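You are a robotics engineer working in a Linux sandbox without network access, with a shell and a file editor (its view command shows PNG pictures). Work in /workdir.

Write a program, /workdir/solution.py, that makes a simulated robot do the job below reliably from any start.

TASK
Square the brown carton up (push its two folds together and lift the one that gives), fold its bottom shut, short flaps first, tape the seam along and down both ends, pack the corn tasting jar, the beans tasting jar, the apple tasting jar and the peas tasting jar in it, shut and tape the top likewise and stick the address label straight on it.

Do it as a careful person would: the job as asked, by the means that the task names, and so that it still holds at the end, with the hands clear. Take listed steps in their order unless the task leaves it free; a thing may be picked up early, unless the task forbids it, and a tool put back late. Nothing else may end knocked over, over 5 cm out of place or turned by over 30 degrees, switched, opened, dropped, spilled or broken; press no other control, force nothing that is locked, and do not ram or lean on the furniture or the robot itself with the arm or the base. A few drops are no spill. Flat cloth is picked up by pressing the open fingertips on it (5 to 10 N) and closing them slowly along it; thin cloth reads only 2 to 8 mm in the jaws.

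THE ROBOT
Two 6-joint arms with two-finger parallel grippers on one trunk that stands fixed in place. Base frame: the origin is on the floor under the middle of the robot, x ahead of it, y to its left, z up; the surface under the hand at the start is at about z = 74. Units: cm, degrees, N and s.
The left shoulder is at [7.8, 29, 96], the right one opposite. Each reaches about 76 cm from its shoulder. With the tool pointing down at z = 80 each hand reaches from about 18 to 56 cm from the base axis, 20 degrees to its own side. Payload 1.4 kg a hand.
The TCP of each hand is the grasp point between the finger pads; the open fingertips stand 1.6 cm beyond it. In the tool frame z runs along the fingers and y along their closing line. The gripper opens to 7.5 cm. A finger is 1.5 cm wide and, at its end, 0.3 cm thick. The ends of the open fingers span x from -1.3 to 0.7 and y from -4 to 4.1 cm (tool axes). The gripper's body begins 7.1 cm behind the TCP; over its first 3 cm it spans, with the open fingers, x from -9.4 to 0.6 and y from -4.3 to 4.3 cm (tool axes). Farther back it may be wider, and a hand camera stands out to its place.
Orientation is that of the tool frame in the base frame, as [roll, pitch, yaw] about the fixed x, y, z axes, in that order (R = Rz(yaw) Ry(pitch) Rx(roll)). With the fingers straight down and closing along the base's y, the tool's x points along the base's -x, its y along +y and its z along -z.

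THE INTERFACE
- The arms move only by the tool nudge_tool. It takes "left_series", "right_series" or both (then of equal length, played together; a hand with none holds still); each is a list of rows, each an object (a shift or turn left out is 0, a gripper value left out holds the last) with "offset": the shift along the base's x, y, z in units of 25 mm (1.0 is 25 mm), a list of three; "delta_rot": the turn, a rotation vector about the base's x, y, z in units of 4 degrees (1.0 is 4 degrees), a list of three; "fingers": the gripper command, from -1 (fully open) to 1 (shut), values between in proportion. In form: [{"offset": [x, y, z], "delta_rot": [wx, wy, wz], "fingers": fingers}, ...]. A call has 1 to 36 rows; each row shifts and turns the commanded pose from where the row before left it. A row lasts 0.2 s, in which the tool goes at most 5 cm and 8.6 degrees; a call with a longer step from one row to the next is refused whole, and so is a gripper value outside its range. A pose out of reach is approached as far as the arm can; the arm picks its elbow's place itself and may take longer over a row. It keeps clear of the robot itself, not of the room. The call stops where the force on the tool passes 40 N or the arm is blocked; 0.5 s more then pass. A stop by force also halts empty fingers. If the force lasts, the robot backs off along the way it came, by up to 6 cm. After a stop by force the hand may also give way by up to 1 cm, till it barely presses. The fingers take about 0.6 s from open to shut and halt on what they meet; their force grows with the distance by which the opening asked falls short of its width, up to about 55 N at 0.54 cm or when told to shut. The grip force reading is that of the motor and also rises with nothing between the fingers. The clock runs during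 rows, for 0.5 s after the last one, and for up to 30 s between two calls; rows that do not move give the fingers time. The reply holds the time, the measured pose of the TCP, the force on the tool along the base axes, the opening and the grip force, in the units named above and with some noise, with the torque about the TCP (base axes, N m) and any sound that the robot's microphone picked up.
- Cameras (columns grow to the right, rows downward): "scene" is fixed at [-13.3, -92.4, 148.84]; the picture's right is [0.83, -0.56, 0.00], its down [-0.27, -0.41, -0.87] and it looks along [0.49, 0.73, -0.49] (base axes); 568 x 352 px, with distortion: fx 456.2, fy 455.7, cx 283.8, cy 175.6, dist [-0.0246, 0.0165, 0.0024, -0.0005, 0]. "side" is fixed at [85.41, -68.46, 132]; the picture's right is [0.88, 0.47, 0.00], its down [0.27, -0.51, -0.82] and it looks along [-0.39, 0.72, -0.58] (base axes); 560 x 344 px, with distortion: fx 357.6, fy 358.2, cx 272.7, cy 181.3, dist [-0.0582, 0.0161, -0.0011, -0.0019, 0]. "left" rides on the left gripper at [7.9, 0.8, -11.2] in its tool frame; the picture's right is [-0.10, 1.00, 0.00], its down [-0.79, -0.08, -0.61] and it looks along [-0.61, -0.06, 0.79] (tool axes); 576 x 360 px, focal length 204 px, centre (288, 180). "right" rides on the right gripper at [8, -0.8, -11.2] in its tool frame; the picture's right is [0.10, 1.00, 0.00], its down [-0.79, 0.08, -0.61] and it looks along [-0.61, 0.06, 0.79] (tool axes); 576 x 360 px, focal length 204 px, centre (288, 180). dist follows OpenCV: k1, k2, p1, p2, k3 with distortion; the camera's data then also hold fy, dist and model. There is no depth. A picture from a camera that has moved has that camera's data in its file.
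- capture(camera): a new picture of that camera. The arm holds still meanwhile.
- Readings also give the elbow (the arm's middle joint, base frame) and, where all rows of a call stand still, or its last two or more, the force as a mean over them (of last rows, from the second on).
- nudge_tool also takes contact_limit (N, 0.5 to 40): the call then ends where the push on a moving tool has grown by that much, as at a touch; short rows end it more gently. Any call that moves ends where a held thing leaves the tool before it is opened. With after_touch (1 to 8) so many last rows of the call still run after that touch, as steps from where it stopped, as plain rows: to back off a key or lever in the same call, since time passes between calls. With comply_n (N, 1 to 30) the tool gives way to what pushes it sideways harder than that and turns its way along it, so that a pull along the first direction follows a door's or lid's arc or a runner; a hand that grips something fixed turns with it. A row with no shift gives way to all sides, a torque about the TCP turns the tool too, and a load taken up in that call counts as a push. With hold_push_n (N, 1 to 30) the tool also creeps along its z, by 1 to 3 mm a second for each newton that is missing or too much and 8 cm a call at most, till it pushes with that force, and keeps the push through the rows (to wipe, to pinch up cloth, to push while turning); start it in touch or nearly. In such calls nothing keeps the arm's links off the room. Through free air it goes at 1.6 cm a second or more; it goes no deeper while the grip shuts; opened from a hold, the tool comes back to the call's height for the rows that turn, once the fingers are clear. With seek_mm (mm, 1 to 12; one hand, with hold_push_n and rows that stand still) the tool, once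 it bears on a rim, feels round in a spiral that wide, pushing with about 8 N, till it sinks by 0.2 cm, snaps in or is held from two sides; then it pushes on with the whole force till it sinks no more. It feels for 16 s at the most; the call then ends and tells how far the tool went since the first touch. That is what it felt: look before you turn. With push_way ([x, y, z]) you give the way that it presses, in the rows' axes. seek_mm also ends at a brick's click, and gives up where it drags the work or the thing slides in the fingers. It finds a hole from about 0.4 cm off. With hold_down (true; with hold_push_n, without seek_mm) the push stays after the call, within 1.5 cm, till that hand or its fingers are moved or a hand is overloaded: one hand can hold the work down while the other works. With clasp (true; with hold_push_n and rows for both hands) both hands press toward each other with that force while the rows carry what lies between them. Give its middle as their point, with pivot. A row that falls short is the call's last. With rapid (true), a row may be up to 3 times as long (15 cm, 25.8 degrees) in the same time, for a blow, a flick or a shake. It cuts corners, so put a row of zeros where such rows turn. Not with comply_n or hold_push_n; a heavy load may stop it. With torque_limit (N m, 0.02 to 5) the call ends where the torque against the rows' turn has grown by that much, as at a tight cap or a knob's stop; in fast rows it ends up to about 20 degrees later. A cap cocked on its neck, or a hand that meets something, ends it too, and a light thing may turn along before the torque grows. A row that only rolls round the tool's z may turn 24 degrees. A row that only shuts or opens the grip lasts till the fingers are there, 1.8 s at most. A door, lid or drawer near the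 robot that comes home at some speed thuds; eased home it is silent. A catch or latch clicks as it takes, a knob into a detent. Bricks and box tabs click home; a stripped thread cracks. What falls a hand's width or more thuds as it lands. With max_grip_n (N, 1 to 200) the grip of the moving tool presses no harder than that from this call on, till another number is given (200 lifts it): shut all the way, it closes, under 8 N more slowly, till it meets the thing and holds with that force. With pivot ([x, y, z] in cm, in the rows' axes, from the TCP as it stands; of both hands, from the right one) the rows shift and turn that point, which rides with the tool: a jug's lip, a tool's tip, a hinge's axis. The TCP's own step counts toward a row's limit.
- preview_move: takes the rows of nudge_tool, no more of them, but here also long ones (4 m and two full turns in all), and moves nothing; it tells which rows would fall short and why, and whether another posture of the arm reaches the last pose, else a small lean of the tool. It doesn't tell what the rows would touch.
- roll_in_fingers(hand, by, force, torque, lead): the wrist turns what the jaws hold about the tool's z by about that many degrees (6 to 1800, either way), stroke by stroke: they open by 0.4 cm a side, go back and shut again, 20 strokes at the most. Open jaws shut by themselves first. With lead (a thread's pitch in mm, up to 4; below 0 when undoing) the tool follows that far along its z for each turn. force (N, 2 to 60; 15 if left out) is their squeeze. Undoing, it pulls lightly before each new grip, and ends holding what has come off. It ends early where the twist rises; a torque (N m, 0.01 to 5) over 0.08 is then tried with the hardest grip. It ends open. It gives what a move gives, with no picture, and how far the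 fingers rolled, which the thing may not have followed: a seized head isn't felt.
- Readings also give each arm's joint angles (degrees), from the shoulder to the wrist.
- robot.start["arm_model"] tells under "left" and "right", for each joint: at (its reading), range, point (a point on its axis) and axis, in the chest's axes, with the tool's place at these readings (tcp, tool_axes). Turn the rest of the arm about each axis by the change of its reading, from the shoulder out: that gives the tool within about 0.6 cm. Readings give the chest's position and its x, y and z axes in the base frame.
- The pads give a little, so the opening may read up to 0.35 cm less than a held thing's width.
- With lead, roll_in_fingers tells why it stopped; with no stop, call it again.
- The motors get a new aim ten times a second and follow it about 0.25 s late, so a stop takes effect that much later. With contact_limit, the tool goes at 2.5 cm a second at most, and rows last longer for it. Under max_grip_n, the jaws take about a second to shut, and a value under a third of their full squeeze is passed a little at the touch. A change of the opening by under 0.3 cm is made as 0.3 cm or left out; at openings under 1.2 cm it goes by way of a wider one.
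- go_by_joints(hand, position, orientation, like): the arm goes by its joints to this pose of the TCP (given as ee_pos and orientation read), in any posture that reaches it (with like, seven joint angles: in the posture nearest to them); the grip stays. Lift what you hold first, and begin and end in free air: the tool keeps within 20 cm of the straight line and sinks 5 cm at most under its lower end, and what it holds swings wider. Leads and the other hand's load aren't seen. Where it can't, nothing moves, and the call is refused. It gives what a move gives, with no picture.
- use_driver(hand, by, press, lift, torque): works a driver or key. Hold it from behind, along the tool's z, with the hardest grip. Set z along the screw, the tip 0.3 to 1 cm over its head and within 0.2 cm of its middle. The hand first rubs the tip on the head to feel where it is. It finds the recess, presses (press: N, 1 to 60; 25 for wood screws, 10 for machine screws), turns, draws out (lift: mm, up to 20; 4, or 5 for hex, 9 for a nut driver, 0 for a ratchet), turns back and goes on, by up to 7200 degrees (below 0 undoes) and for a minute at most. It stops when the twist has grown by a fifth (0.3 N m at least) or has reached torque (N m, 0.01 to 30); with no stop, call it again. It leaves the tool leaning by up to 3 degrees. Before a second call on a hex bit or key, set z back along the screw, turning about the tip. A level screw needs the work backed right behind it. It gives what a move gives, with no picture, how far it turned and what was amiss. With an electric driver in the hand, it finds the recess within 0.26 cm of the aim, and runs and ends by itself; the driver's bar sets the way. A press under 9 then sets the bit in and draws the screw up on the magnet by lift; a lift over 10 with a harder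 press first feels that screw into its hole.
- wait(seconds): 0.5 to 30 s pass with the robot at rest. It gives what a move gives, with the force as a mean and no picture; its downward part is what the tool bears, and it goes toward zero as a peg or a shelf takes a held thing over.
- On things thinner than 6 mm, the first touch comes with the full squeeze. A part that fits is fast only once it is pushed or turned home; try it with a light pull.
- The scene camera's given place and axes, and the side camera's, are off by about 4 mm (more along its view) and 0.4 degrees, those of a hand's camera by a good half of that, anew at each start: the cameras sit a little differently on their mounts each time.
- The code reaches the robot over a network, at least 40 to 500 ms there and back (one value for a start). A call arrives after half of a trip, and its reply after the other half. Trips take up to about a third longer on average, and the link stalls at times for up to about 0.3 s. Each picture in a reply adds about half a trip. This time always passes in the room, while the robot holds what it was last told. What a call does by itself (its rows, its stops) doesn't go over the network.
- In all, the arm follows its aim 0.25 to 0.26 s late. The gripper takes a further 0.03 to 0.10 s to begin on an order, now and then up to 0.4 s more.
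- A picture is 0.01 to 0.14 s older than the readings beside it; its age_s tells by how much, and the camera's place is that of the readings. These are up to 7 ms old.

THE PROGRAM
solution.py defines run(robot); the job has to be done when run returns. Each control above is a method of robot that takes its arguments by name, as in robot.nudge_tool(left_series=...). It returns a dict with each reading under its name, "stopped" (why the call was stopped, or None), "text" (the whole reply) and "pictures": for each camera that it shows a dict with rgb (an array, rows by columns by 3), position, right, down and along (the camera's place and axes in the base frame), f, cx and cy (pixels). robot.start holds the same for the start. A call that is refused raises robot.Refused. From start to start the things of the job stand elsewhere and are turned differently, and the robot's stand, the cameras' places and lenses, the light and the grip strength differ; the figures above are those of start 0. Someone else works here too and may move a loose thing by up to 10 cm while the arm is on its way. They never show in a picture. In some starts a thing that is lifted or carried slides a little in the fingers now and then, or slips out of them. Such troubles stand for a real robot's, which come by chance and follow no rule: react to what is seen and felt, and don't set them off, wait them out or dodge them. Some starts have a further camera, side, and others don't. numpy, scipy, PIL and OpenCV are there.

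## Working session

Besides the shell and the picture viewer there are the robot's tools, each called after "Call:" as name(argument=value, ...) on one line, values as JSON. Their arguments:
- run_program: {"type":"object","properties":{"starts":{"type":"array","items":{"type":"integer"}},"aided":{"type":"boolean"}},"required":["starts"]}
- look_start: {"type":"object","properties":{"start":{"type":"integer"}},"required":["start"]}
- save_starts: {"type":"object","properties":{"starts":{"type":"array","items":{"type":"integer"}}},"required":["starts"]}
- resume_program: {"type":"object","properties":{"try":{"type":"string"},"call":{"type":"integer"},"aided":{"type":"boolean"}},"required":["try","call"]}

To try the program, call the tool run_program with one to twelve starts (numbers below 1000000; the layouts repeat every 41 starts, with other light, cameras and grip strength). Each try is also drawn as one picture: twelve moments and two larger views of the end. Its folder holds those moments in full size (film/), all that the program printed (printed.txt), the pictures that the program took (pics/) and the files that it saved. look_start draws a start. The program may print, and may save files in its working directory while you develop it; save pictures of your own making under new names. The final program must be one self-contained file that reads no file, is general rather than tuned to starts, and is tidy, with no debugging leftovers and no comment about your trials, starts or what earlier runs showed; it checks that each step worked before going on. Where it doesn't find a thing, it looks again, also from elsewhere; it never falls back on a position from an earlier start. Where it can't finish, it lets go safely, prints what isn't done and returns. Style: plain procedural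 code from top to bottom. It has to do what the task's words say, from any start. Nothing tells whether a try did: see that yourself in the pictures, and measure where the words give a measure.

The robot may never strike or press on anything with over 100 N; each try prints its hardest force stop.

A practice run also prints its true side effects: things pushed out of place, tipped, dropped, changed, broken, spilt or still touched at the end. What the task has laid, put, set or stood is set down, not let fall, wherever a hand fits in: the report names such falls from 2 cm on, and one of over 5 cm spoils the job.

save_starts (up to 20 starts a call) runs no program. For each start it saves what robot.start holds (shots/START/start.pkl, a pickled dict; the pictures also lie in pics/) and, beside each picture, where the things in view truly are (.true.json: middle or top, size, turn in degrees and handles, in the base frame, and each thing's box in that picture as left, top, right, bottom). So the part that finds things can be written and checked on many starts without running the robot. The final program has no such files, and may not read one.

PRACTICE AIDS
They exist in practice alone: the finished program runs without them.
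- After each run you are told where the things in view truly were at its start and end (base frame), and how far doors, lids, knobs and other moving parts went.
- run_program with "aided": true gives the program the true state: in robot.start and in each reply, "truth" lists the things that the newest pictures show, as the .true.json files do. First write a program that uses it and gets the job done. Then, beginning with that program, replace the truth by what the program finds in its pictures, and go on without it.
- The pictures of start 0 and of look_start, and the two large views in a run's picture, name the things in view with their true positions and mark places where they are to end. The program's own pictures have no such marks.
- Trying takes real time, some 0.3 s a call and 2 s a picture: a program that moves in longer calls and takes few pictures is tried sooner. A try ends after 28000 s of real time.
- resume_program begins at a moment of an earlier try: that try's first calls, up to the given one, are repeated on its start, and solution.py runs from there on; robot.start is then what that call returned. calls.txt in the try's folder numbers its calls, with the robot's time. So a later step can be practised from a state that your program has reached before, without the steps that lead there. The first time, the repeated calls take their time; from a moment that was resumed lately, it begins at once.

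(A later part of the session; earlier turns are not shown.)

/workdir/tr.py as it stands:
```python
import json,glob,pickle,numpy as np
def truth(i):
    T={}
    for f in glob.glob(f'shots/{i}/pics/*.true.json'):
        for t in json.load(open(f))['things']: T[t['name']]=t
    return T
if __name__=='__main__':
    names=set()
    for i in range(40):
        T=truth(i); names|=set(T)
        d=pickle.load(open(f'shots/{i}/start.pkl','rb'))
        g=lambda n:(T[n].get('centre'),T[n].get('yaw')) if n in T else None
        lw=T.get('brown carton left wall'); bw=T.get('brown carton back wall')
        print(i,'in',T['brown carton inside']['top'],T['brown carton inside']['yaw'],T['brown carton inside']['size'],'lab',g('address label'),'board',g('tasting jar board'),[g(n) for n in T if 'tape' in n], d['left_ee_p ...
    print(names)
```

```bash
cd /workdir && ls && wc -l src/*.py dev.py mock.py && cat src/p1_arm.py
```

```text
__pycache__
build.py
crop.py
dev.py
dry.py
flip.py
geo.py
jac.py
job.py
k1.py
k2.py
kin.py
lg.py
lib.py
mock.py
mont.py
pack.py
pics
runs
see.py
shots
shut.py
solution.py
src
start0
tape.py
tmp
tr.py
tt.sh
up.py
vis.py
  435 src/p1_arm.py
   84 src/p2_see.py
  171 src/p3_fit.py
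  336 src/p4_find.py
  221 src/p5_square.py
   85 dev.py
   45 mock.py
 1377 total
"""Makes up the carton, packs the four jars in it, tapes it shut and labels it.

Lengths are in cm, angles in degrees, forces in N and torques in N m.
"""
from collections import namedtuple
from itertools import combinations, product

import cv2
import numpy as np
from scipy.ndimage import gaussian_filter1d, maximum_filter1d
from scipy.sparse.csgraph import dijkstra
from scipy.spatial.transform import Rotation

DEG = np.pi / 180
X, Y, Z = np.eye(3)
TABLE = 74.0
WIDE = 7.5
HINGE = (4.18, 4.57)    # from the carton's middle to the hinges of its short and its long flaps
FLAP = 6.85
JARS = ('corn', 'beans', 'apple', 'peas')
HANDS = ('left', 'right')
SIDE = {'left': -1, 'right': 1}
OTHER = {'left': 'right', 'right': 'left'}
SHOULDER = {'left': np.array([6, 30, 96.0]), 'right': np.array([6, -30, 96.0])}
UPPER_ARM, FOREARM, WRIST, HAND, HAND_OFFSET = 26.405, 25.22, 7.40, 16.63, 4.41
LOW = np.array([-148, -88, 2, -88, 2, -118.0])
HIGH = np.array([173, 118, 175, 88, 178, 118.0])
SERVO_GIVE = 1 / np.array([5, 5, 5, 0.33, 0.35, 0.21])      # degrees per N m that the readings show
LINK_GIVE = np.array([0.04, 0.04, 0.04, 0.45, 0.5, 0.5])    # degrees per N m that they do not show
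PARK = {'left': np.array([6, -10, 115, 55, 90, 0.0]), 'right': np.array([-20, -10, 115, 55, 90, 0.0])}

# A waypoint: the true pose of the TCP, the force and torque that it exerts, and the jaws' opening.
Way = namedtuple('Way', 'p R push gap')

RNG = np.random.default_rng(0)
LINK = {}       # the robot and its newest readings
SENT = {}       # per hand, the pose that the robot was last told
AIM = {}        # per hand, the waypoint that this stands for
HELD = {}       # per hand, the weight and the shape of what it carries
FAULT = {'left': np.zeros(17), 'right': np.zeros(17), 'scene': np.zeros(6), 'side': np.zeros(6)}
PLACE = {}      # where the things are
CARTON = {}     # how the carton stands, and its state: x, y, yaw, corner angle and the open end's four folds
SOLID = {}      # the boxes that they fill


# ---------------------------------------------------------------- geometry

def dot(a, b):
    return (a * b).sum(-1)


def norm(a):
    return np.sqrt(dot(a, a))


def unit(a):
    return a / (norm(a)[..., None] + 1e-9)


def spin(axis, angle):
    a = np.asarray(angle)[..., None, None] * DEG
    K = np.array([[0, -axis[2], axis[1]], [axis[2], 0, -axis[0]], [-axis[1], axis[0], 0]])
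    return np.eye(3) + np.sin(a) * K + (1 - np.cos(a)) * (K @ K)


def heading(yaw):
    return np.array([np.cos(yaw * DEG), np.sin(yaw * DEG), 0])


def bearing(v):
    return np.arctan2(v[1], v[0]) / DEG


def wrap(angle, period=360):
    return (angle + period / 2) % period - period / 2


def level(p, z):
    return np.array([p[0], p[1], z])


def tool(yaw=0, lean=0, roll=0):
    """Fingers down, rolled about the vertical, leaned to point ahead, and headed by yaw."""
    return spin(Z, yaw) @ spin(Y, -lean) @ spin(Z, roll) * [-1, 1, -1]


def way(p, R, gap, force=(0, 0, 0), at=None):
    p = np.asarray(p, float)
    torque = np.zeros(3) if at is None else np.cross(at - p, force) / 100
    return Way(p, R, np.concatenate([force, torque]), gap)


def shifted(w, by=0, gap=None):
    """The waypoint moved, and no longer pushing."""
    return way(w.p + by, w.R, w.gap if gap is None else gap)


def stack(ways):
    return Way(*[np.array(field, float) for field in zip(*ways)])


# ---------------------------------------------------------------- kinematics

def joints_for(hand, p, R):
    """The joint angles for a pose, and by how many degrees the elbow is short of its full stretch."""
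    s, x, z = SIDE[hand], R[..., 0], R[..., 2]
    d = p - HAND * z - HAND_OFFSET * x - SHOULDER[hand]
    out = unit(d * [1, 1, 0])
    across = np.cross(Z, out)
    sideways = dot(z, across)
    flat = unit(z - across * sideways[..., None])
    d = d - WRIST * flat
    r, up = dot(d, out) - 2, d[..., 2]
    span = np.hypot(r, up)
    bend = np.arccos(np.clip((span ** 2 - UPPER_ARM ** 2 - FOREARM ** 2) / (2 * UPPER_ARM * FOREARM), -1, 1))
    lift = np.arctan2(r, up) - np.arctan2(FOREARM * np.sin(bend), UPPER_ARM + FOREARM * np.cos(bend))
    bend = bend + 13.75 * DEG
    pitch = np.arctan2(dot(flat, out), flat[..., 2]) % (2 * np.pi)
    x0 = np.cross(across, flat)
    q = [s * np.arctan2(out[..., 1], out[..., 0]), lift, bend, pitch - lift - bend,
         np.pi / 2 - s * np.arcsin(np.clip(sideways, -1, 1)), s * np.arctan2(dot(x, np.cross(z, x0)), dot(x, x0))]
    return np.stack(q, -1) / DEG, (UPPER_ARM + FOREARM - 0.25 - span) * 8


def frames(hand, q):
    """The TCP, the tool's axes, and each joint's axis and a point on it."""
    s = SIDE[hand]
    A = spin(Z, s * q[..., 0])
    across = A[..., 1]
    shoulder = SHOULDER[hand] + 2 * A[..., 0]
    elbow = shoulder + UPPER_ARM * (A @ spin(Y, q[..., 1]))[..., 2]
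    cuff = elbow + FOREARM * (A @ spin(Y, q[..., 1] + q[..., 2] - 13.75))[..., 2]
    B = A @ spin(Y, q[..., 1] + q[..., 2] + q[..., 3])
    wrist = cuff + WRIST * B[..., 2]
    R = B @ spin(X, s * (q[..., 4] - 90)) @ spin(Z, s * q[..., 5])
    axes = np.stack([s * A[..., 2], across, across, across, s * B[..., 0], s * R[..., 2]], -2)
    points = np.stack([shoulder - 2 * A[..., 0], shoulder, elbow, cuff, wrist, wrist], -2)
    return wrist + HAND * R[..., 2] + HAND_OFFSET * R[..., 0], R, axes, points


def joint_torques(hand, q, push):
    """The joint torques that go into the push and into carrying what the hand holds."""
    p, R, axes, points = frames(hand, q)
    force, torque = push[..., :3], push[..., 3:]
    if hand in HELD:
        weight = HELD[hand]['weight'] * Z
        force, torque = force + weight, torque + np.cross(R @ HELD[hand]['middle'], weight) / 100
    return dot(axes, np.cross(p[..., None, :] - points, force[..., None, :]) / 100 + torque[..., None, :])


def misreading(hand, q, fault):
    """True minus read joint angles: the encoders' offsets and the sag under the arm's own weight."""
    _, R, axes, points = frames(hand, q)
    middles = (points[..., 1:5, :] + points[..., 2:6, :]) / 2
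    middles = np.concatenate([middles, (points[..., 5, :] + 7 * R[..., 2])[..., None, :]], -2)
    borne = np.triu(np.ones((6, 6)))[:, 1:] * [11.8, 9.8, 4.4, 3.4, 5.9]
    torque = dot(axes, np.cross(borne @ middles - borne.sum(1)[:, None] * points, -Z)) / 100
    give = np.array([0, 0.04, 0.02, 0.5, 1.3, 0]) + fault[..., 15:17] @ np.eye(6)[3:5]
    return fault[..., :6] + give * torque


def commanded(hand, w):
    """For waypoints: the joint angles to ask for, the true ones, and the degrees left to the arm's limits."""
    q, stretch = joints_for(hand, w.p - FAULT[hand][12:15], w.R)
    asked = q - misreading(hand, q, FAULT[hand]) + (SERVO_GIVE + LINK_GIVE) * joint_torques(hand, q, w.push)
    spare = np.minimum(np.minimum(asked, q) - LOW, HIGH - np.maximum(asked, q)).min(-1)
    return asked, q, np.minimum(spare, stretch)


def reading(hand, name):
    return np.array(LINK['now'][hand + '_' + name], float)


def read_pose(hand):
    return reading(hand, 'ee_pos'), Rotation.from_euler('xyz', reading(hand, 'orientation'), degrees=True).as_matrix()


def true_joints(hand):
    q = joints_for(hand, *read_pose(hand))[0]
    strain = (joints_for(hand, *SENT[hand])[0] - q) / SERVO_GIVE
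    return q + misreading(hand, q, FAULT[hand]) - LINK_GIVE * strain


def way_at(hand, q, gap):
    p, R = frames(hand, q)[:2]
    return way(p + FAULT[hand][12:15], R, gap)


def here(hand):
    """Where the hand truly is."""
    return way_at(hand, true_joints(hand), AIM[hand].gap if hand in AIM else WIDE)


def take_as_aim(hand):
    SENT[hand] = read_pose(hand)
    AIM[hand] = here(hand)


# ---------------------------------------------------------------- clearance

FINGER_BALLS = [(-0.3, 0.2, 0.9, 0.7), (-0.6, 0.3, -0.5, 1.0), (-0.2, 0.6, -2.2, 0.8), (-3.4, 0.6, -2.2, 1.1),
                (-0.3, 1.0, -4.2, 1.1), (-2.8, 1.0, -4.2, 1.2), (-5.4, 1.0, -4.2, 1.2), (-0.6, 1.3, -6.2, 1.3),
                (-4.4, 1.3, -6.2, 1.3), (-7.6, 1.3, -6.2, 1.3)]
# Balls that fill the hand, fingertips first: centre in the tool's axes, radius, and the finger they ride on.
HAND_BALLS = np.array([(x, s * y, z, r, s) for x, y, z, r in FINGER_BALLS for s in (1, -1)]
                      + [(x, y, -8.6, 1.6, 0) for x in (-0.9, -4.4, -7.9) for y in (-3, 0, 3)]
                      + [(-4.4, 0, -12.5, 3.3, 0), (-4.4, 0, -16.6, 3.8, 0), (2, 0, -11.2, 0.9, 0),
                         (5, 0, -11.2, 1.1, 0), (7.9, 0, -11.2, 2.0, 0)])


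def box(middle, half, axes=np.eye(3)):
    return np.asarray(middle, float), np.asarray(half, float), axes


BODY = [box([4, 0, 82], [12.2, 44, 5.6]), box([-4, 0, 115], [3.5, 3.5, 30])]


def solids(*without):
    return [b for name, boxes in SOLID.items() if name not in without for b in boxes]


def distance(points, boxes):
    least = np.full(points.shape[:-1], 99.0)
    for middle, half, axes in boxes:
        e = np.abs((points - middle) @ axes) - half
        least = np.minimum(least, norm(np.maximum(e, 0)) + np.minimum(e.max(-1), 0))
    return least


def arm_balls(hand, q, gap):
    """Centres and radii of balls that fill the hand, its load and the forearm, and their room to the robot."""
    p, R, axes, points = frames(hand, q)
    balls = np.concatenate([HAND_BALLS, HELD[hand]['balls']]) if hand in HELD else HAND_BALLS
    local = balls[:, :3] + np.asarray(gap)[..., None, None] / 2 * balls[:, 4:] * Y
    tip = p[..., None, :] + local @ np.swapaxes(R, -1, -2)
    shoulder, elbow, cuff, wrist = (points[..., k:k + 1, :] for k in (1, 2, 3, 4))
    upper = shoulder + (elbow - shoulder) * np.linspace(-0.2, 0.6, 5)[:, None]
    own = (norm(tip[..., None, :] - upper[..., None, :, :]).min(-1) - balls[:, 3] - 4).min(-1)
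    forearm = cuff + (elbow - cuff) * np.linspace(0, 1, 5)[:, None]
    centres = np.concatenate([tip, wrist - 6 * SIDE[hand] * axes[..., 4:5, :], forearm], -2)
    radii = np.r_[balls[:, 3], [3.8] * 6]
    own = np.minimum(own, (distance(centres, BODY) - radii).min(-1))
    return centres + FAULT[hand][12:15], radii, own


def between(a, b):
    """The room between two sets of balls."""
    (ca, ra), (cb, rb) = a[:2], b[:2]
    square = dot(ca, ca)[..., :, None] + dot(cb, cb)[..., None, :] - 2 * ca @ np.swapaxes(cb, -1, -2)
    return (np.sqrt(np.maximum(square, 0)) - ra[:, None] - rb).min((-1, -2))


def room(hand, plans, boxes, near=(), other=None, tips=4):
    """For each plan (a list of waypoints), the least room that it leaves; five degrees of joint range count as 1.

    The fingertips may touch the boxes in near, which holds a list of them for each waypoint or one for all;
    other holds the other hand's waypoints.
    """
    w = stack([stack(plan) for plan in plans])
    _, q, spare = commanded(hand, w)
    centres, radii, own = arm_balls(hand, q, w.gap)
    least = np.minimum(np.minimum(spare / 5, own), (distance(centres, boxes) - radii).min(-1))
    for k, touched in enumerate(near):
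        part = slice(None) if len(near) == 1 else k
        gaps = distance(centres[:, part, tips:], touched) - radii[tips:]
        least[:, part] = np.minimum(least[:, part], gaps.min(-1) + 0.8)
    if other is not None:
        o = stack(other)
        theirs = arm_balls(OTHER[hand], commanded(OTHER[hand], o)[1], o.gap)
        least = np.minimum(least, between((centres, radii), theirs) - 0.8)
    return least.min(1)


def choose(hand, plan, options, boxes, cost=None, enough=1.5, **around):
    """The option whose plan leaves enough room at the least cost, and the room that it leaves."""
    options = list(options)
    rooms = np.concatenate([room(hand, [plan(*o) for o in options[k:k + 200]], boxes, **around)
                            for k in range(0, len(options), 200)])
    costs = np.array([cost(*o) for o in options]) if cost else 0
    best = np.argmax(np.minimum(rooms, enough) + 0.05 * rooms - costs)
    return options[best], rooms[best]


# ---------------------------------------------------------------- motion

def need(condition, trouble):
    if not condition:
        raise RuntimeError(trouble)


def blend(a, b, count):
    turn = Rotation.from_matrix(b.R @ a.R.T).as_rotvec()
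    return [Way(a.p + t * (b.p - a.p), Rotation.from_rotvec(t * turn).as_matrix() @ a.R,
                a.push + t * (b.push - a.push), b.gap) for t in np.arange(1, count + 1) / count]


def strides(p, R):
    turns = Rotation.from_matrix(R[1:] @ np.swapaxes(R[:-1], 1, 2)).as_rotvec(degrees=True)
    return np.diff(p, axis=0), turns


def send(tracks, **limits):
    """Plays one waypoint a row for each hand; True if the robot stopped before the end."""
    poses, finer = {}, 1
    for hand, track in tracks.items():
        asked, _, spare = commanded(hand, stack(track))
        need(spare.min() > -1.5, 'a place is out of the %s hand\'s reach' % hand)
        p, R = frames(hand, asked)[:2]
        poses[hand] = np.concatenate([[SENT[hand][0]], p]), np.concatenate([[SENT[hand][1]], R])
        shifts, turns = strides(*poses[hand])
        finer = max(finer, int(max(norm(shifts).max() / 4.9, norm(turns).max() / 8.5)) + 1)
    count = max(1, 36 // finer)
    for first in range(0, len(track), count):
        series = {}
        for hand, (p, R) in poses.items():
            p, R, part = p[first:first + count + 1], R[first:first + count + 1], tracks[hand][first:first + count]
            series[hand + '_series'] = [
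                {'offset': (shift / 2.5 / finer).tolist(), 'delta_rot': (turn / 4 / finer).tolist(),
                 'fingers': float(1 - 2 * w.gap / WIDE)}
                for shift, turn, w in zip(*strides(p, R), part) for _ in range(finer)]
            SENT[hand], AIM[hand] = (p[-1], R[-1]), part[-1]
        reply = LINK['now'] = LINK['robot'].nudge_tool(**series, **limits)
        stopped = reply['stopped'] or 'would meet' in reply['text']
        for hand in tracks:
            if stopped or hand + ' hand out of reach' in reply['text']:
                take_as_aim(hand)
        if stopped:
            return True
    return False


def move(ways, step=3.0, turn=7.5, **limits):
    """Moves the hands straight through their waypoints, which they reach at the same moments."""
    tracks = {hand: [AIM[hand]] for hand in ways}
    for targets in zip(*ways.values()):
        count = 1
        for hand, target in zip(ways, targets):
            shift, angle = strides(*frames(hand, commanded(hand, stack([tracks[hand][-1], target]))[0])[:2])
            count = max(count, int(np.ceil(max(norm(shift[0]) / step, norm(angle[0]) / turn))))
        for hand, target in zip(ways, targets):
            tracks[hand] += blend(tracks[hand][-1], target, count)
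    stopped = send({hand: track[1:] for hand, track in tracks.items()}, **limits)
    need(not stopped or 'contact_limit' in limits, 'a move was cut short')
    return stopped


def go(hand, *ways, **pace):
    return move({hand: ways}, **pace)


def set_jaws(hand, gap, rows=3, **limits):
    """Opens or shuts the jaws and returns their opening."""
    send({hand: [AIM[hand]._replace(gap=gap)] * rows}, **limits)
    return float(reading(hand, 'grip_width'))


def gap_on_way(hand, q, goal):
    """The jaws keep their opening for the first half of a way."""
    p = frames(hand, q)[0] + FAULT[hand][12:15]
    return np.where(norm(p - AIM[hand].p) < norm(p - goal.p) - 0.1, AIM[hand].gap, goal.gap)


def route(hand, goal, boxes):
    """Joint angles to pass on a free way to the goal, found on a random roadmap; None if there is none."""
    ends = commanded(hand, stack([AIM[hand], goal]))[1]
    theirs = arm_balls(OTHER[hand], true_joints(OTHER[hand]), AIM[OTHER[hand]].gap)
    end_points = frames(hand, ends)[0]
    lever = np.array([0.7, 0.7, 0.6, 0.4, 0.35, 0.25])

    def free(q):
        centres, radii, own = arm_balls(hand, q, gap_on_way(hand, q, goal))
        around = np.minimum((distance(centres, boxes) - radii).min(-1), between((centres, radii), theirs) - 1)
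        return np.minimum(around, own)

    def spare(q):
        wanted = (end_room + 0.15 * norm(frames(hand, q)[0][:, None] - end_points)).min(1)
        return free(q) - np.minimum(wanted, 2) + 0.3

    end_room = free(ends)
    for count, spread in ((0, 0), (80, 12), (160, 22), (240, 35)):
        t = np.clip(RNG.uniform(-0.4, 1.4, (count, 1)), 0, 1)
        scatter = RNG.normal(0, spread, (count, 6)) * RNG.uniform(0.2, 1.2, (count, 1))
        extra = np.clip(ends[0] + t * (ends[1] - ends[0]) + scatter, LOW + [6, 6, 28, 6, 6, 6], HIGH - 6)
        nodes = np.concatenate([ends, extra[spare(extra) > 0][:70]]) if count else ends
        length = norm((nodes[:, None] - nodes) * lever) + 3
        checked = np.zeros(length.shape, bool)
        for _ in range(250):
            total, before = dijkstra(length, indices=1, return_predecessors=True)
            if not np.isfinite(total[0]):
                break
            path = [0]
            while path[-1] != 1:
                path.append(before[path[-1]])
            for a, b in zip(path, path[1:]):
                if not checked[a, b] and spare(np.linspace(nodes[a], nodes[b], int(length[a, b] / 1.5))).min() < 0:
                    length[a, b] = length[b, a] = 0
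                    break
                checked[a, b] = checked[b, a] = True
            else:
                return nodes[path]
    return None


def travel(hand, goal, without=(), step=4.2, turn=7.5):
    """Takes the hand through free air to the goal, round everything that is known."""
    need(commanded(hand, goal)[2] > -1, 'a place is out of the %s hand\'s reach' % hand)
    path = route(hand, goal, solids(*without))
    need(path is not None, 'the %s hand finds no free way' % hand)
    track = []
    for a, b in zip(path, path[1:]):
        shifts, turns = strides(*frames(hand, np.linspace(a, b, 21))[:2])
        rows = np.r_[0, np.cumsum(np.maximum(norm(shifts) / step, norm(turns) / turn) + 1e-6)]
        times = np.interp(np.linspace(0, rows[-1], int(rows[-1]) + 2)[1:], rows, np.linspace(0, 1, 21))
        track += [way_at(hand, q, gap_on_way(hand, q, goal)) for q in a + np.outer(times, b - a)]
    need(not send({hand: track}), 'a move was cut short')
    if hand not in HELD and norm(read_pose(hand)[0] - SENT[hand][0]) > 0.7:
        take_as_aim(hand)
    if norm(AIM[hand].p - goal.p) > 0.3:
        go(hand, goal)


def park(hand):
    travel(hand, way_at(hand, PARK[hand], AIM[hand].gap))


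def hold(hand, w, weight, middle, centres, radius):
    """Notes what the hand has taken: its weight and balls that fill it, as they lie with the hand at waypoint w."""
    local = (np.asarray(centres) - w.p) @ w.R
    HELD[hand] = {'weight': weight, 'middle': (middle - w.p) @ w.R,
                  'balls': np.c_[local, np.broadcast_to(radius, len(local)), np.zeros(len(local))]}


def heard(sound):
    return any(sound in line for line in LINK['now']['text'].split('\n') if line.startswith('heard'))
```

```bash
cd /workdir && cat src/p5_square.py && cat dev.py && cat tt.sh build.py
```

```text
# ---------------------------------------------------------------- squaring the carton and standing it up

def outline(place, half_x, half_y):
    """Points round a rectangle on the table."""
    corners = np.array([(1, 1, 0), (-1, 1, 0), (-1, -1, 0), (1, -1, 0), (1, 1, 0)]) * [half_x, half_y, 0]
    return level(place, TABLE + 0.5) + pieces(corners, 10)[:, 0] @ spin(Z, place[2]).T


def others():
    return solids('table', 'flat carton', 'carton')


PUSHER = {'left': (0.2, -0.3, 1.6), 'right': (0.2, -2, 1.6)}      # the fingertips that push on the folds


def squaring_way(hand, place, angle, force, tilt, lean, higher=0):
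    """The hand at its fold of the flat carton, pushing so hard, while the short walls stand at this angle."""
    ex, s = heading(place[2]), SIDE[hand]
    diagonal = (19 + 13.5 * np.cos(angle * DEG)) * ex + 13.5 * np.sin(angle * DEG) * Z
    crease = level(place, TABLE + 0.35) - np.interp(angle, [50, 86], [16.25, 12.25]) * ex
    if hand == 'left':
        gap, crease = 0, crease - 0.35 * Z
        push = force * dot(unit(diagonal), ex) * ex - np.interp(angle, [40, 50], [4, 0]) * Z
    else:
        on_top, lean = np.interp(angle, [70, 86], [0, 1]), np.interp(angle, [70, 95, 115], [lean, 4, -3])
        gap, crease = 4, crease + diagonal + np.interp(angle, [30, 95, 115], [higher, 0.2, 0.5]) * Z
        push = (on_top - 1) * force * unit(diagonal) - on_top * (9 * Z + 1.5 * ex)
    R = spin(ex, tilt) @ tool(place[2] + 90 + 90 * s, lean, -90 * s)
    return way(crease + 0.02 * level(push, 0) - R @ PUSHER[hand], R, gap, push, crease)


def squaring_plan(place):
    """How each hand is to be held for squaring the carton at this place, and the room that this leaves."""
    grips, least = {}, 9
    for hand, angles, leans in (('left', [9, 86], (27, 21)), ('right', [9, 50, 70, 95, 136], (25,))):
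        def plan(*grip):
            at = squaring_way(hand, place, 2, 0, *grip)
            return ([shifted(at, (0.6 + up / 5) * SIDE[hand] * heading(place[2]) + up * Z) for up in (8, 5, 0)]
                    + [squaring_way(hand, place, angle, 22 if angle < 20 else 6, *grip) for angle in angles])

        grips[hand], spare = choose(hand, plan, product((-24, -12, 0, 12, 24), leans), others(),
                                    lambda tilt, lean: abs(tilt) / 40 - lean / 40)
        least = min(least, spare)
    return grips, min(least, standing_plan(np.r_[place - 2.8 * heading(place[2]), 84], 'lying')[1])


def standing_ways(state, stance, tilt, facing, half_turn, pitch, nearer):
    """The right hand's way to the uppermost flap, on till the carton hangs from it, down at the work place, and off."""
    if stance == 'lying':
        turn, hinge, deep, after = 0, 6.93 * heading(state[3]) + HINGE[1] * Z, 16, 'on legs'
    else:
        turn, hinge, deep, after = -90, 9.68 * Y + HINGE[0] * Z, 8.9, 'upright'
    origin, axes = carton_frame(state, stance)
    axes, place = axes @ spin(Z, turn), PLACE['work']

    def grip(origin, axes, bend=0, gap=0):
        return way(origin + axes @ (hinge + 3 * Z), axes @ spin(X, -bend) @ spin(Y, tilt) * [facing, -facing, -1], gap)

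    at = grip(origin, axes, pitch, WIDE)
    ways = [shifted(at, -7.5 * at.R[:, 2]), shifted(at, 0.6 * Z), shifted(at, 2.8 * Z - 1.5 * axes[:, 2], 1.2 + pitch / 35)]
    for raised in np.linspace(pitch, 78, 4):
        height = TABLE + 1.2 + (deep - hinge[2]) * np.sin(raised * DEG) + hinge[1] * np.cos(raised * DEG)
        ways.append(grip(level(origin + (place - origin) * nearer * raised / 78, height), axes @ spin(X, -raised)))
    down = grip(level(place, STANCES[after][1]), spin(Z, place[2] + turn + half_turn))
    return ways + [shifted(down, 2.5 * Z), down, shifted(down, 6 * Z - 3 * heading(place[2]), 4)]


def standing_plan(state, stance):
    options = product((-24, -12, 0, 12, 24), (1, -1), (0, 180), (20, 35), (0.4, 1))
    grip, spare = choose('right', lambda *grip: standing_ways(state, stance, *grip), options, others(),
                         lambda tilt, facing, half_turn, pitch, nearer: (abs(tilt) + pitch) / 60)
    return standing_ways(state, stance, *grip), spare


def squaring_place():
    """The place nearest to the flat carton's where there is room to square it."""
    now = PLACE['flat carton']
    places = np.array([now] + list(product(range(30, 48, 2), range(-32, -3, 2), range(-125, -44, 10))))
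    best = -99, now
    for place in places[np.argsort(norm((places - now) * [1, 1, 0.25]))]:
        swept = distance(np.array([outline(p, 16.5, 11.4) for p in np.linspace(now, place, 9)]), others()).min(1)
        spare = min(swept.min() + max(0, 1 - swept[0]), on_table(outline(place, 16.5, 4.5)).min() + 2)
        if spare > best[0]:
            spare = min(spare, squaring_plan(place)[1] - 0.5 * (place != now).any())
            best = max(best, (spare, place), key=lambda result: result[0])
        if best[0] > 0.7:
            break
    return best[1]


def sliding_ways(goal):
    """For each hand, its way to draw the flat carton to the goal with the fingertips pressed on it."""
    now, ways = PLACE['flat carton'], {}
    for hand, spots in (('left', (-14, -9)), ('right', (4, 9, 13))):
        def plan(along, across, twist, lean, roll):
            tips = [level(place, TABLE + 0.9) + spin(Z, place[2]) @ [along, across, 0] for place in np.linspace(now, goal, 5)]
            R = tool(bearing(tips[2] - SHOULDER[hand]) + twist, lean, roll)
            drawn = [way(tip - 1.6 * R[:, 2], R, 0, -7 * Z + 2.3 * unit(tip - last)) for last, tip in zip(tips[:1] + tips, tips)]
            return [shifted(drawn[0], up * Z) for up in (6, 0.7)] + drawn + [shifted(drawn[-1], up * Z) for up in (0.7, 6)]

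        options = product(spots, (-8, -3, 2), (-25, 0, 25), (0, 20, 40, 55), (-50, 0, 50))
        grip, _ = choose(hand, plan, options, others(), other=ways.get('left'),
                         cost=lambda along, across, twist, lean, roll: (abs(across) - abs(along)) / 30 + (lean + abs(roll)) / 200)
        ways[hand] = plan(*grip)
    return ways


def slide_flat(goal):
    ways = sliding_ways(goal)
    for hand in HANDS:
        park(hand)
    for hand in HANDS:
        travel(hand, ways[hand][0])
    if look_again('flat carton', 'right') < 1.5:
        travel('right', ways['right'][0])
        for part, step in ((slice(1, 2), 2), (slice(2, -1), 0.8), (slice(-1, None), 2)):
            move({hand: ways[hand][part] for hand in HANDS}, step=step)
        note('flat carton', goal)
        look_again('flat carton', 'right')


def raise_walls(place, grips, height):
    """Pushes the folds together and lifts the right one; False, with the hands off again, if it does not give.

    It only gives to a push along the line between its creases, so both fingertips first feel for the table.
    """
    def both(angles, forces):
        move({hand: [squaring_way(hand, place, angle, force, *grips[hand], higher) for angle, force in zip(angles, forces)]
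              for hand in HANDS}, step=0.7, turn=2.5)

    def fingertip(hand):
        return here(hand).p + here(hand).R @ PUSHER[hand]

    ex, higher = heading(place[2]), -0.9
    beside = {hand: shifted(squaring_way(hand, place, 2, 0, *grips[hand], higher), off * ex)
              for hand, off in (('left', -0.7), ('right', 1))}
    move({hand: [shifted(w, 0.6 * Z), way(w.p, w.R, w.gap, -4 * Z)] for hand, w in beside.items()}, step=0.8)
    higher = np.clip(fingertip('right')[2] - TABLE, -0.7, 0.5) + height - 0.82
    go('right', shifted(beside['right'], (higher + 0.9) * Z), step=0.4)
    place = place + dot(fingertip('left') - level(place, 0) + 16.25 * ex, ex) * ex
    for angles, forces, span in (([2, 2], [3, 9], 32.3), ([9, 9], [14, 22], 32.3), ([16, 28, 40], [22, 14, 8], 30.6)):
        both(angles, forces)
        if abs(norm(fingertip('right') - fingertip('left')) - span) > 1.1:
            both([angles[-1], 2], [2, 1])
            move({hand: [shifted(AIM[hand], 1.5 * Z), shifted(w, 6 * Z)] for hand, w in beside.items()}, step=1.5)
            return False
    both(range(42, 87, 4), [6] * 12)
    note_carton(np.r_[place - 2.3 * ex, 86, np.zeros(4)], 'lying')
    PLACE['flat carton'] = place
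    del SOLID['flat carton']
    return True


def overbend(place, grip):
    """Bends the corners well past square, since they spring back."""
    ex = heading(place[2])
    go('left', shifted(AIM['left'], -0.7 * ex + Z), shifted(AIM['left'], -2.2 * ex + 8 * Z), step=2)
    park('left')
    bent = [squaring_way('right', place, angle, 0, *grip) for angle in range(88, 137, 3)]
    go('right', *bent, step=0.8, turn=2.5)
    go('right', shifted(bent[-1], 2.5 * ex + 4 * Z), shifted(bent[-1], 7 * ex + 7 * Z),
       shifted(bent[-1], 11 * ex + 9 * Z), step=1)
    note_carton(np.r_[place - 2.3 * ex, 84, np.zeros(4)])


def square_up():
    PLACE['work'] = work_place()
    heights = [0.5, 0.35, 0.65, 0.5, 0.2]
    for _ in range(9):
        goal = squaring_place()
        if (goal != PLACE['flat carton']).any():
            slide_flat(goal)
            continue
        grips, _ = squaring_plan(goal)
        ready = {hand: shifted(squaring_way(hand, goal, 2, 0, *grips[hand]), 1.6 * SIDE[hand] * heading(goal[2]) + 5 * Z)
                 for hand in ('right', 'left')}
        for hand in ready:
            travel(hand, ready[hand])
        if look_again('flat carton', 'right') < 0.7:
            travel('right', ready['right'])
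            if raise_walls(PLACE['flat carton'], grips, heights.pop(0)):
                overbend(PLACE['flat carton'], grips['right'])
                see_carton('right', loose=2.5, folds=3)
                need(CARTON['state'][3] > 70, 'the carton does not stay square')
                return
            need(heights, 'the carton does not open')
    need(False, 'there is no room to square the carton')


def work_place():
    """Where the carton is to stand, as (x, y, yaw): within the right hand's reach, and as near the left as it can."""
    for azimuth in range(30, 0, -1):
        place = level(SHOULDER['right'] + 41 * heading(azimuth), azimuth - 26)
        if distance(outline(place, 9.9, 7.1), others()).min() > 3.5:
            break
    return place + max(0, 1 - on_table(outline(place, 9.9, 7.1)).min()) * X


def stand_up(stance):
    """Takes the carton by its uppermost flap and stands it at the work place with that end up."""
    for _ in range(3):
        ways = approach('right', lambda: standing_plan(CARTON['state'], CARTON['stance'])[0],
                        lambda: see_carton('right', 0.7, 3, [look('right')] + fixed_views()))
        go('right', ways[1], step=1.5)
        set_jaws('right', ways[2].gap)
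        go('right', ways[2], step=1)
        if set_jaws('right', 0, 6, max_grip_n=25) > 0.12:
            break
        go('right', ways[1], ways[0])
    else:
        need(False, 'the carton\'s flap is not gripped')
    go('right', *ways[3:-3], step=1.2, turn=5)
    above, down, clear = ways[-3:]
    note_carton(np.r_[PLACE['work'], CARTON['state'][3:]], stance)
    hold('right', down, 0.7, carton_frame()[0], carton_model(CARTON['state'])[0][::5, 0], 0.3)
    travel('right', above, without=['carton'], step=2, turn=5)
    go('right', shifted(down, 0.2 * Z), step=0.6)
    del HELD['right']
    set_jaws('right', 4, max_grip_n=200)
    go('right', clear, step=1.5)
    see_carton('right', loose=2, folds=8)
import sys,pickle,time,os,traceback
sys.path.insert(0,'/workdir')
import job
from job import *
np.set_printoptions(precision=2,suppress=True,linewidth=170)
TRUE={}
def tone(rgb):
    red, green, blue = cv2.split(np.log(cv2.GaussianBlur(rgb.astype(np.float32), (0, 0), 0.6) + 12))
    return cv2.merge([green, 3 * (red - green), 1.5 * (green - blue)])
def slim(views): return [{k:(x.astype(np.float16) if k=='clear' else x) for k,x in v.items() if k!='tone'} for v in views]
def fat(views): return [dict(v,clear=v['clear'].astype(np.float32),tone=tone(v['rgb'])) for v in views]
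class Spy:
    def __init__(s,robot): s.robot=robot; s.start=robot.start; s.n=0; s.note(robot.start)
    def note(s,r):
        for t in r.get('truth',[]): TRUE[t['name'].replace('brown carton ','')]=dict(t,call=s.n)
        for l in r.get('text','').split('\n'):
            if s.n and l and not l.startswith(('left_','right_','clock','chest','stopped','picture','A new','truth')) and 'joints allow' not in l and not(l.startswith('heard') and 'thud' not in l) and 'left_ee_pos' in r:
                print('  NOTE',s.n,l.replace(' hand out of reach, approached as far as the arm can','')[:110])
    def __getattr__(s,name):
        def call(**kw):
            s.n+=1; r=getattr(s.robot,name)(**kw)
            if name!='capture': r.pop('truth',None); s.moved=s.n
            if r.get('stopped'): print('  STOP',s.n,str(r['stopped'])[:80])
            s.note(r); return r
        return call
def true_places(T):
    P={}
    if 'inside' in T:
        i=T['inside']; P['flat carton']=np.r_[(np.array(i['top'])+4*heading(i['yaw']+90)+6.75*heading(i['yaw']))[:2],i['yaw']]
    for k,n,d in [('board','tasting jar board',0),('label','address label',90),('gun','red tape gun',0)]+[(j,j+' tasting jar',0) for j in ('corn','beans','apple','peas')]:
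        if n in T: P[k]=np.r_[T[n]['centre'][:2],T[n]['yaw']+d]
    return P
def true_carton(tag=''):
    T={k:t for k,t in TRUE.items() if t['call']>LINK['robot'].moved}; sh=None
    for n in ('left wall','right wall','back wall'):
        if n in T: sh=T[n]['now'] if n!='back wall' else 180-T[n]['now']
    if sh is None: return print(tag,'no truth')
    k=np.cos(sh*DEG)*6.8; s=np.sin(sh*DEG); W={'front':(-k,-6.9*s,4.55),'back':(k,6.9*s,4.55),'left':(-9.7,0,4.2),'right':(9.7,0,4.2)}; A=[]; B=[]
    for w,(a,b,h) in W.items():
        n='brown carton' if w=='front' else w+' wall'
        if n in T: A.append([a,b,0]); B.append(T[n]['centre'])
        for e,sg in (('top',-1),('bottom',1)):
            if '%s %s flap'%(w,e) in T: A.append([a,b,sg*h]); B.append(T['%s %s flap'%(w,e)]['pivot'])
    A=np.array(A); B=np.array(B); M=Rotation.align_vectors(B-B.mean(0),A-A.mean(0))[0].as_matrix(); O=B.mean(0)-M@A.mean(0)
    o,ax=carton_frame(); end='bottom' if M[:,2]@ax[:,2]>0 else 'top'; f=[]
    for d in (X,Y,-X,-Y):
        w=max(W,key=lambda w:unit(M@[*W[w][:2],0])@ax@d); t=T.get('%s %s flap'%(w,end)); f.append('%d'%round(t['now']) if t else '?')
    x=M[:,0]*np.sign(M[:,0]@ax[:,0]); z=M[:,2]*np.sign(M[:,2]@ax[:,2]); r=Rotation.from_matrix(np.c_[x,np.cross(z,x),z]@ax.T).as_rotvec(degrees=True)
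    st=CARTON['state']; print(tag,'n%d t%d'%(LINK['robot'].n,LINK['now']['clock']),'est %.1f %.1f y%d s%d'%tuple(st[:4]),*st[4:].round().astype(int),'| true d%.1f %.1f %.1f r%d %d %d s%d'%(*(O-o),*r.round(),sh),*f)
SCORE=[0]
def spy_on():
    f0,s0=job.fit,job.see_carton
    def fit(*a,**k):
        r=f0(*a,**k); SCORE[0]=r[1]; return r
    def see(*a,**k):
        try: return s0(*a,**k)
        finally: true_carton('see %.2f'%SCORE[0])
    job.fit,job.see_carton=fit,see; n0=job.send; l0=job.settle
    def trace(*a): print(LINK['robot'].n,*a,file=open('trace.txt','a'))
    def send(tracks,**k):
        r=n0(tracks,**k); f=[x.name for x in traceback.extract_stack() if x.name not in('send','go','move','both')][-1]
        trace(f,*['%s tip%s d%s F%s T%s w%.1f'%(h[0],(here(h).p+1.6*here(h).R[:,2]).round(1),(here(h).p-AIM[h].p).round(1),reading(h,'force').round().astype(int),reading(h,'wrist_torque').round(1),reading(h,'grip_width')) for h in tracks]); return r
    def settle(v,k,p):
        r=l0(v,k,p); trace('settle',k,len(v),r[0].round(1),'%.2f'%r[1]); return r
    job.send,job.settle=send,settle
STATE=('SENT','AIM','HELD','FAULT','PLACE','SOLID','CARTON')
def save(name):
    pickle.dump(({k:getattr(job,k) for k in STATE},{k:v for k,v in LINK.items() if k not in('robot','now')},LINK['robot'].n,LINK['now']['clock']),open('state_%s.pkl'%name,'wb')); print('== %s n%d t%d'%(name,LINK['robot'].n,LINK['now']['clock']))
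def restore(robot):
    import glob
    for f in sorted(glob.glob('/workdir/runs/*/state_*.pkl'),reverse=True):
        S,L,n,t=pickle.load(open(f,'rb'))
        if abs(t-robot.start['clock'])<0.25 and all(norm(S['SENT'][h][0]-robot.start[h+'_ee_pos'])<6 for h in HANDS):
            for k in STATE: getattr(job,k).clear(); getattr(job,k).update(S[k])
            LINK.update(L,robot=robot,now=robot.start); robot.n=robot.moved=n; return f.split('state_')[1][:-4]
    raise RuntimeError('no state for %s'%robot.start['clock'])
def practise(robot,steps):
    robot=Spy(robot); spy_on(); names=[n for n,_ in steps]
    if robot.start['clock']>1: steps=steps[names.index(restore(robot))+1:]
    else: connect(robot)
    for n,f in steps:
        try: f()
        except Exception as e:
            print('FAILED',n,'n%d'%robot.n,repr(e)[:200],[(x.name,x.lineno) for x in traceback.extract_tb(e.__traceback__)[2:]]); fixed_views(); 'state' in CARTON and true_carton('end'); return
        LINK['now']=robot.wait(seconds=0.5); save(n)
#!/bin/bash
# tt.sh run from to
awk -v a=$2 -v b=$3 '$1>=a && $1<=b' runs/$1/trace.txt | sed -E 's/ ([lr]) tip/ \1/g; s/ +/ /g; s/\[ /[/g; s/-?0\. /0 /g; s/-?0\.\]/0]/g' | cut -c1-170
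import glob
src='\n\n'.join(open(f).read().rstrip()+'\n' for f in sorted(glob.glob('/workdir/src/p*.py')))
open('/workdir/job.py','w').write(src)
print(len(src.split('\n')),'lines')
```

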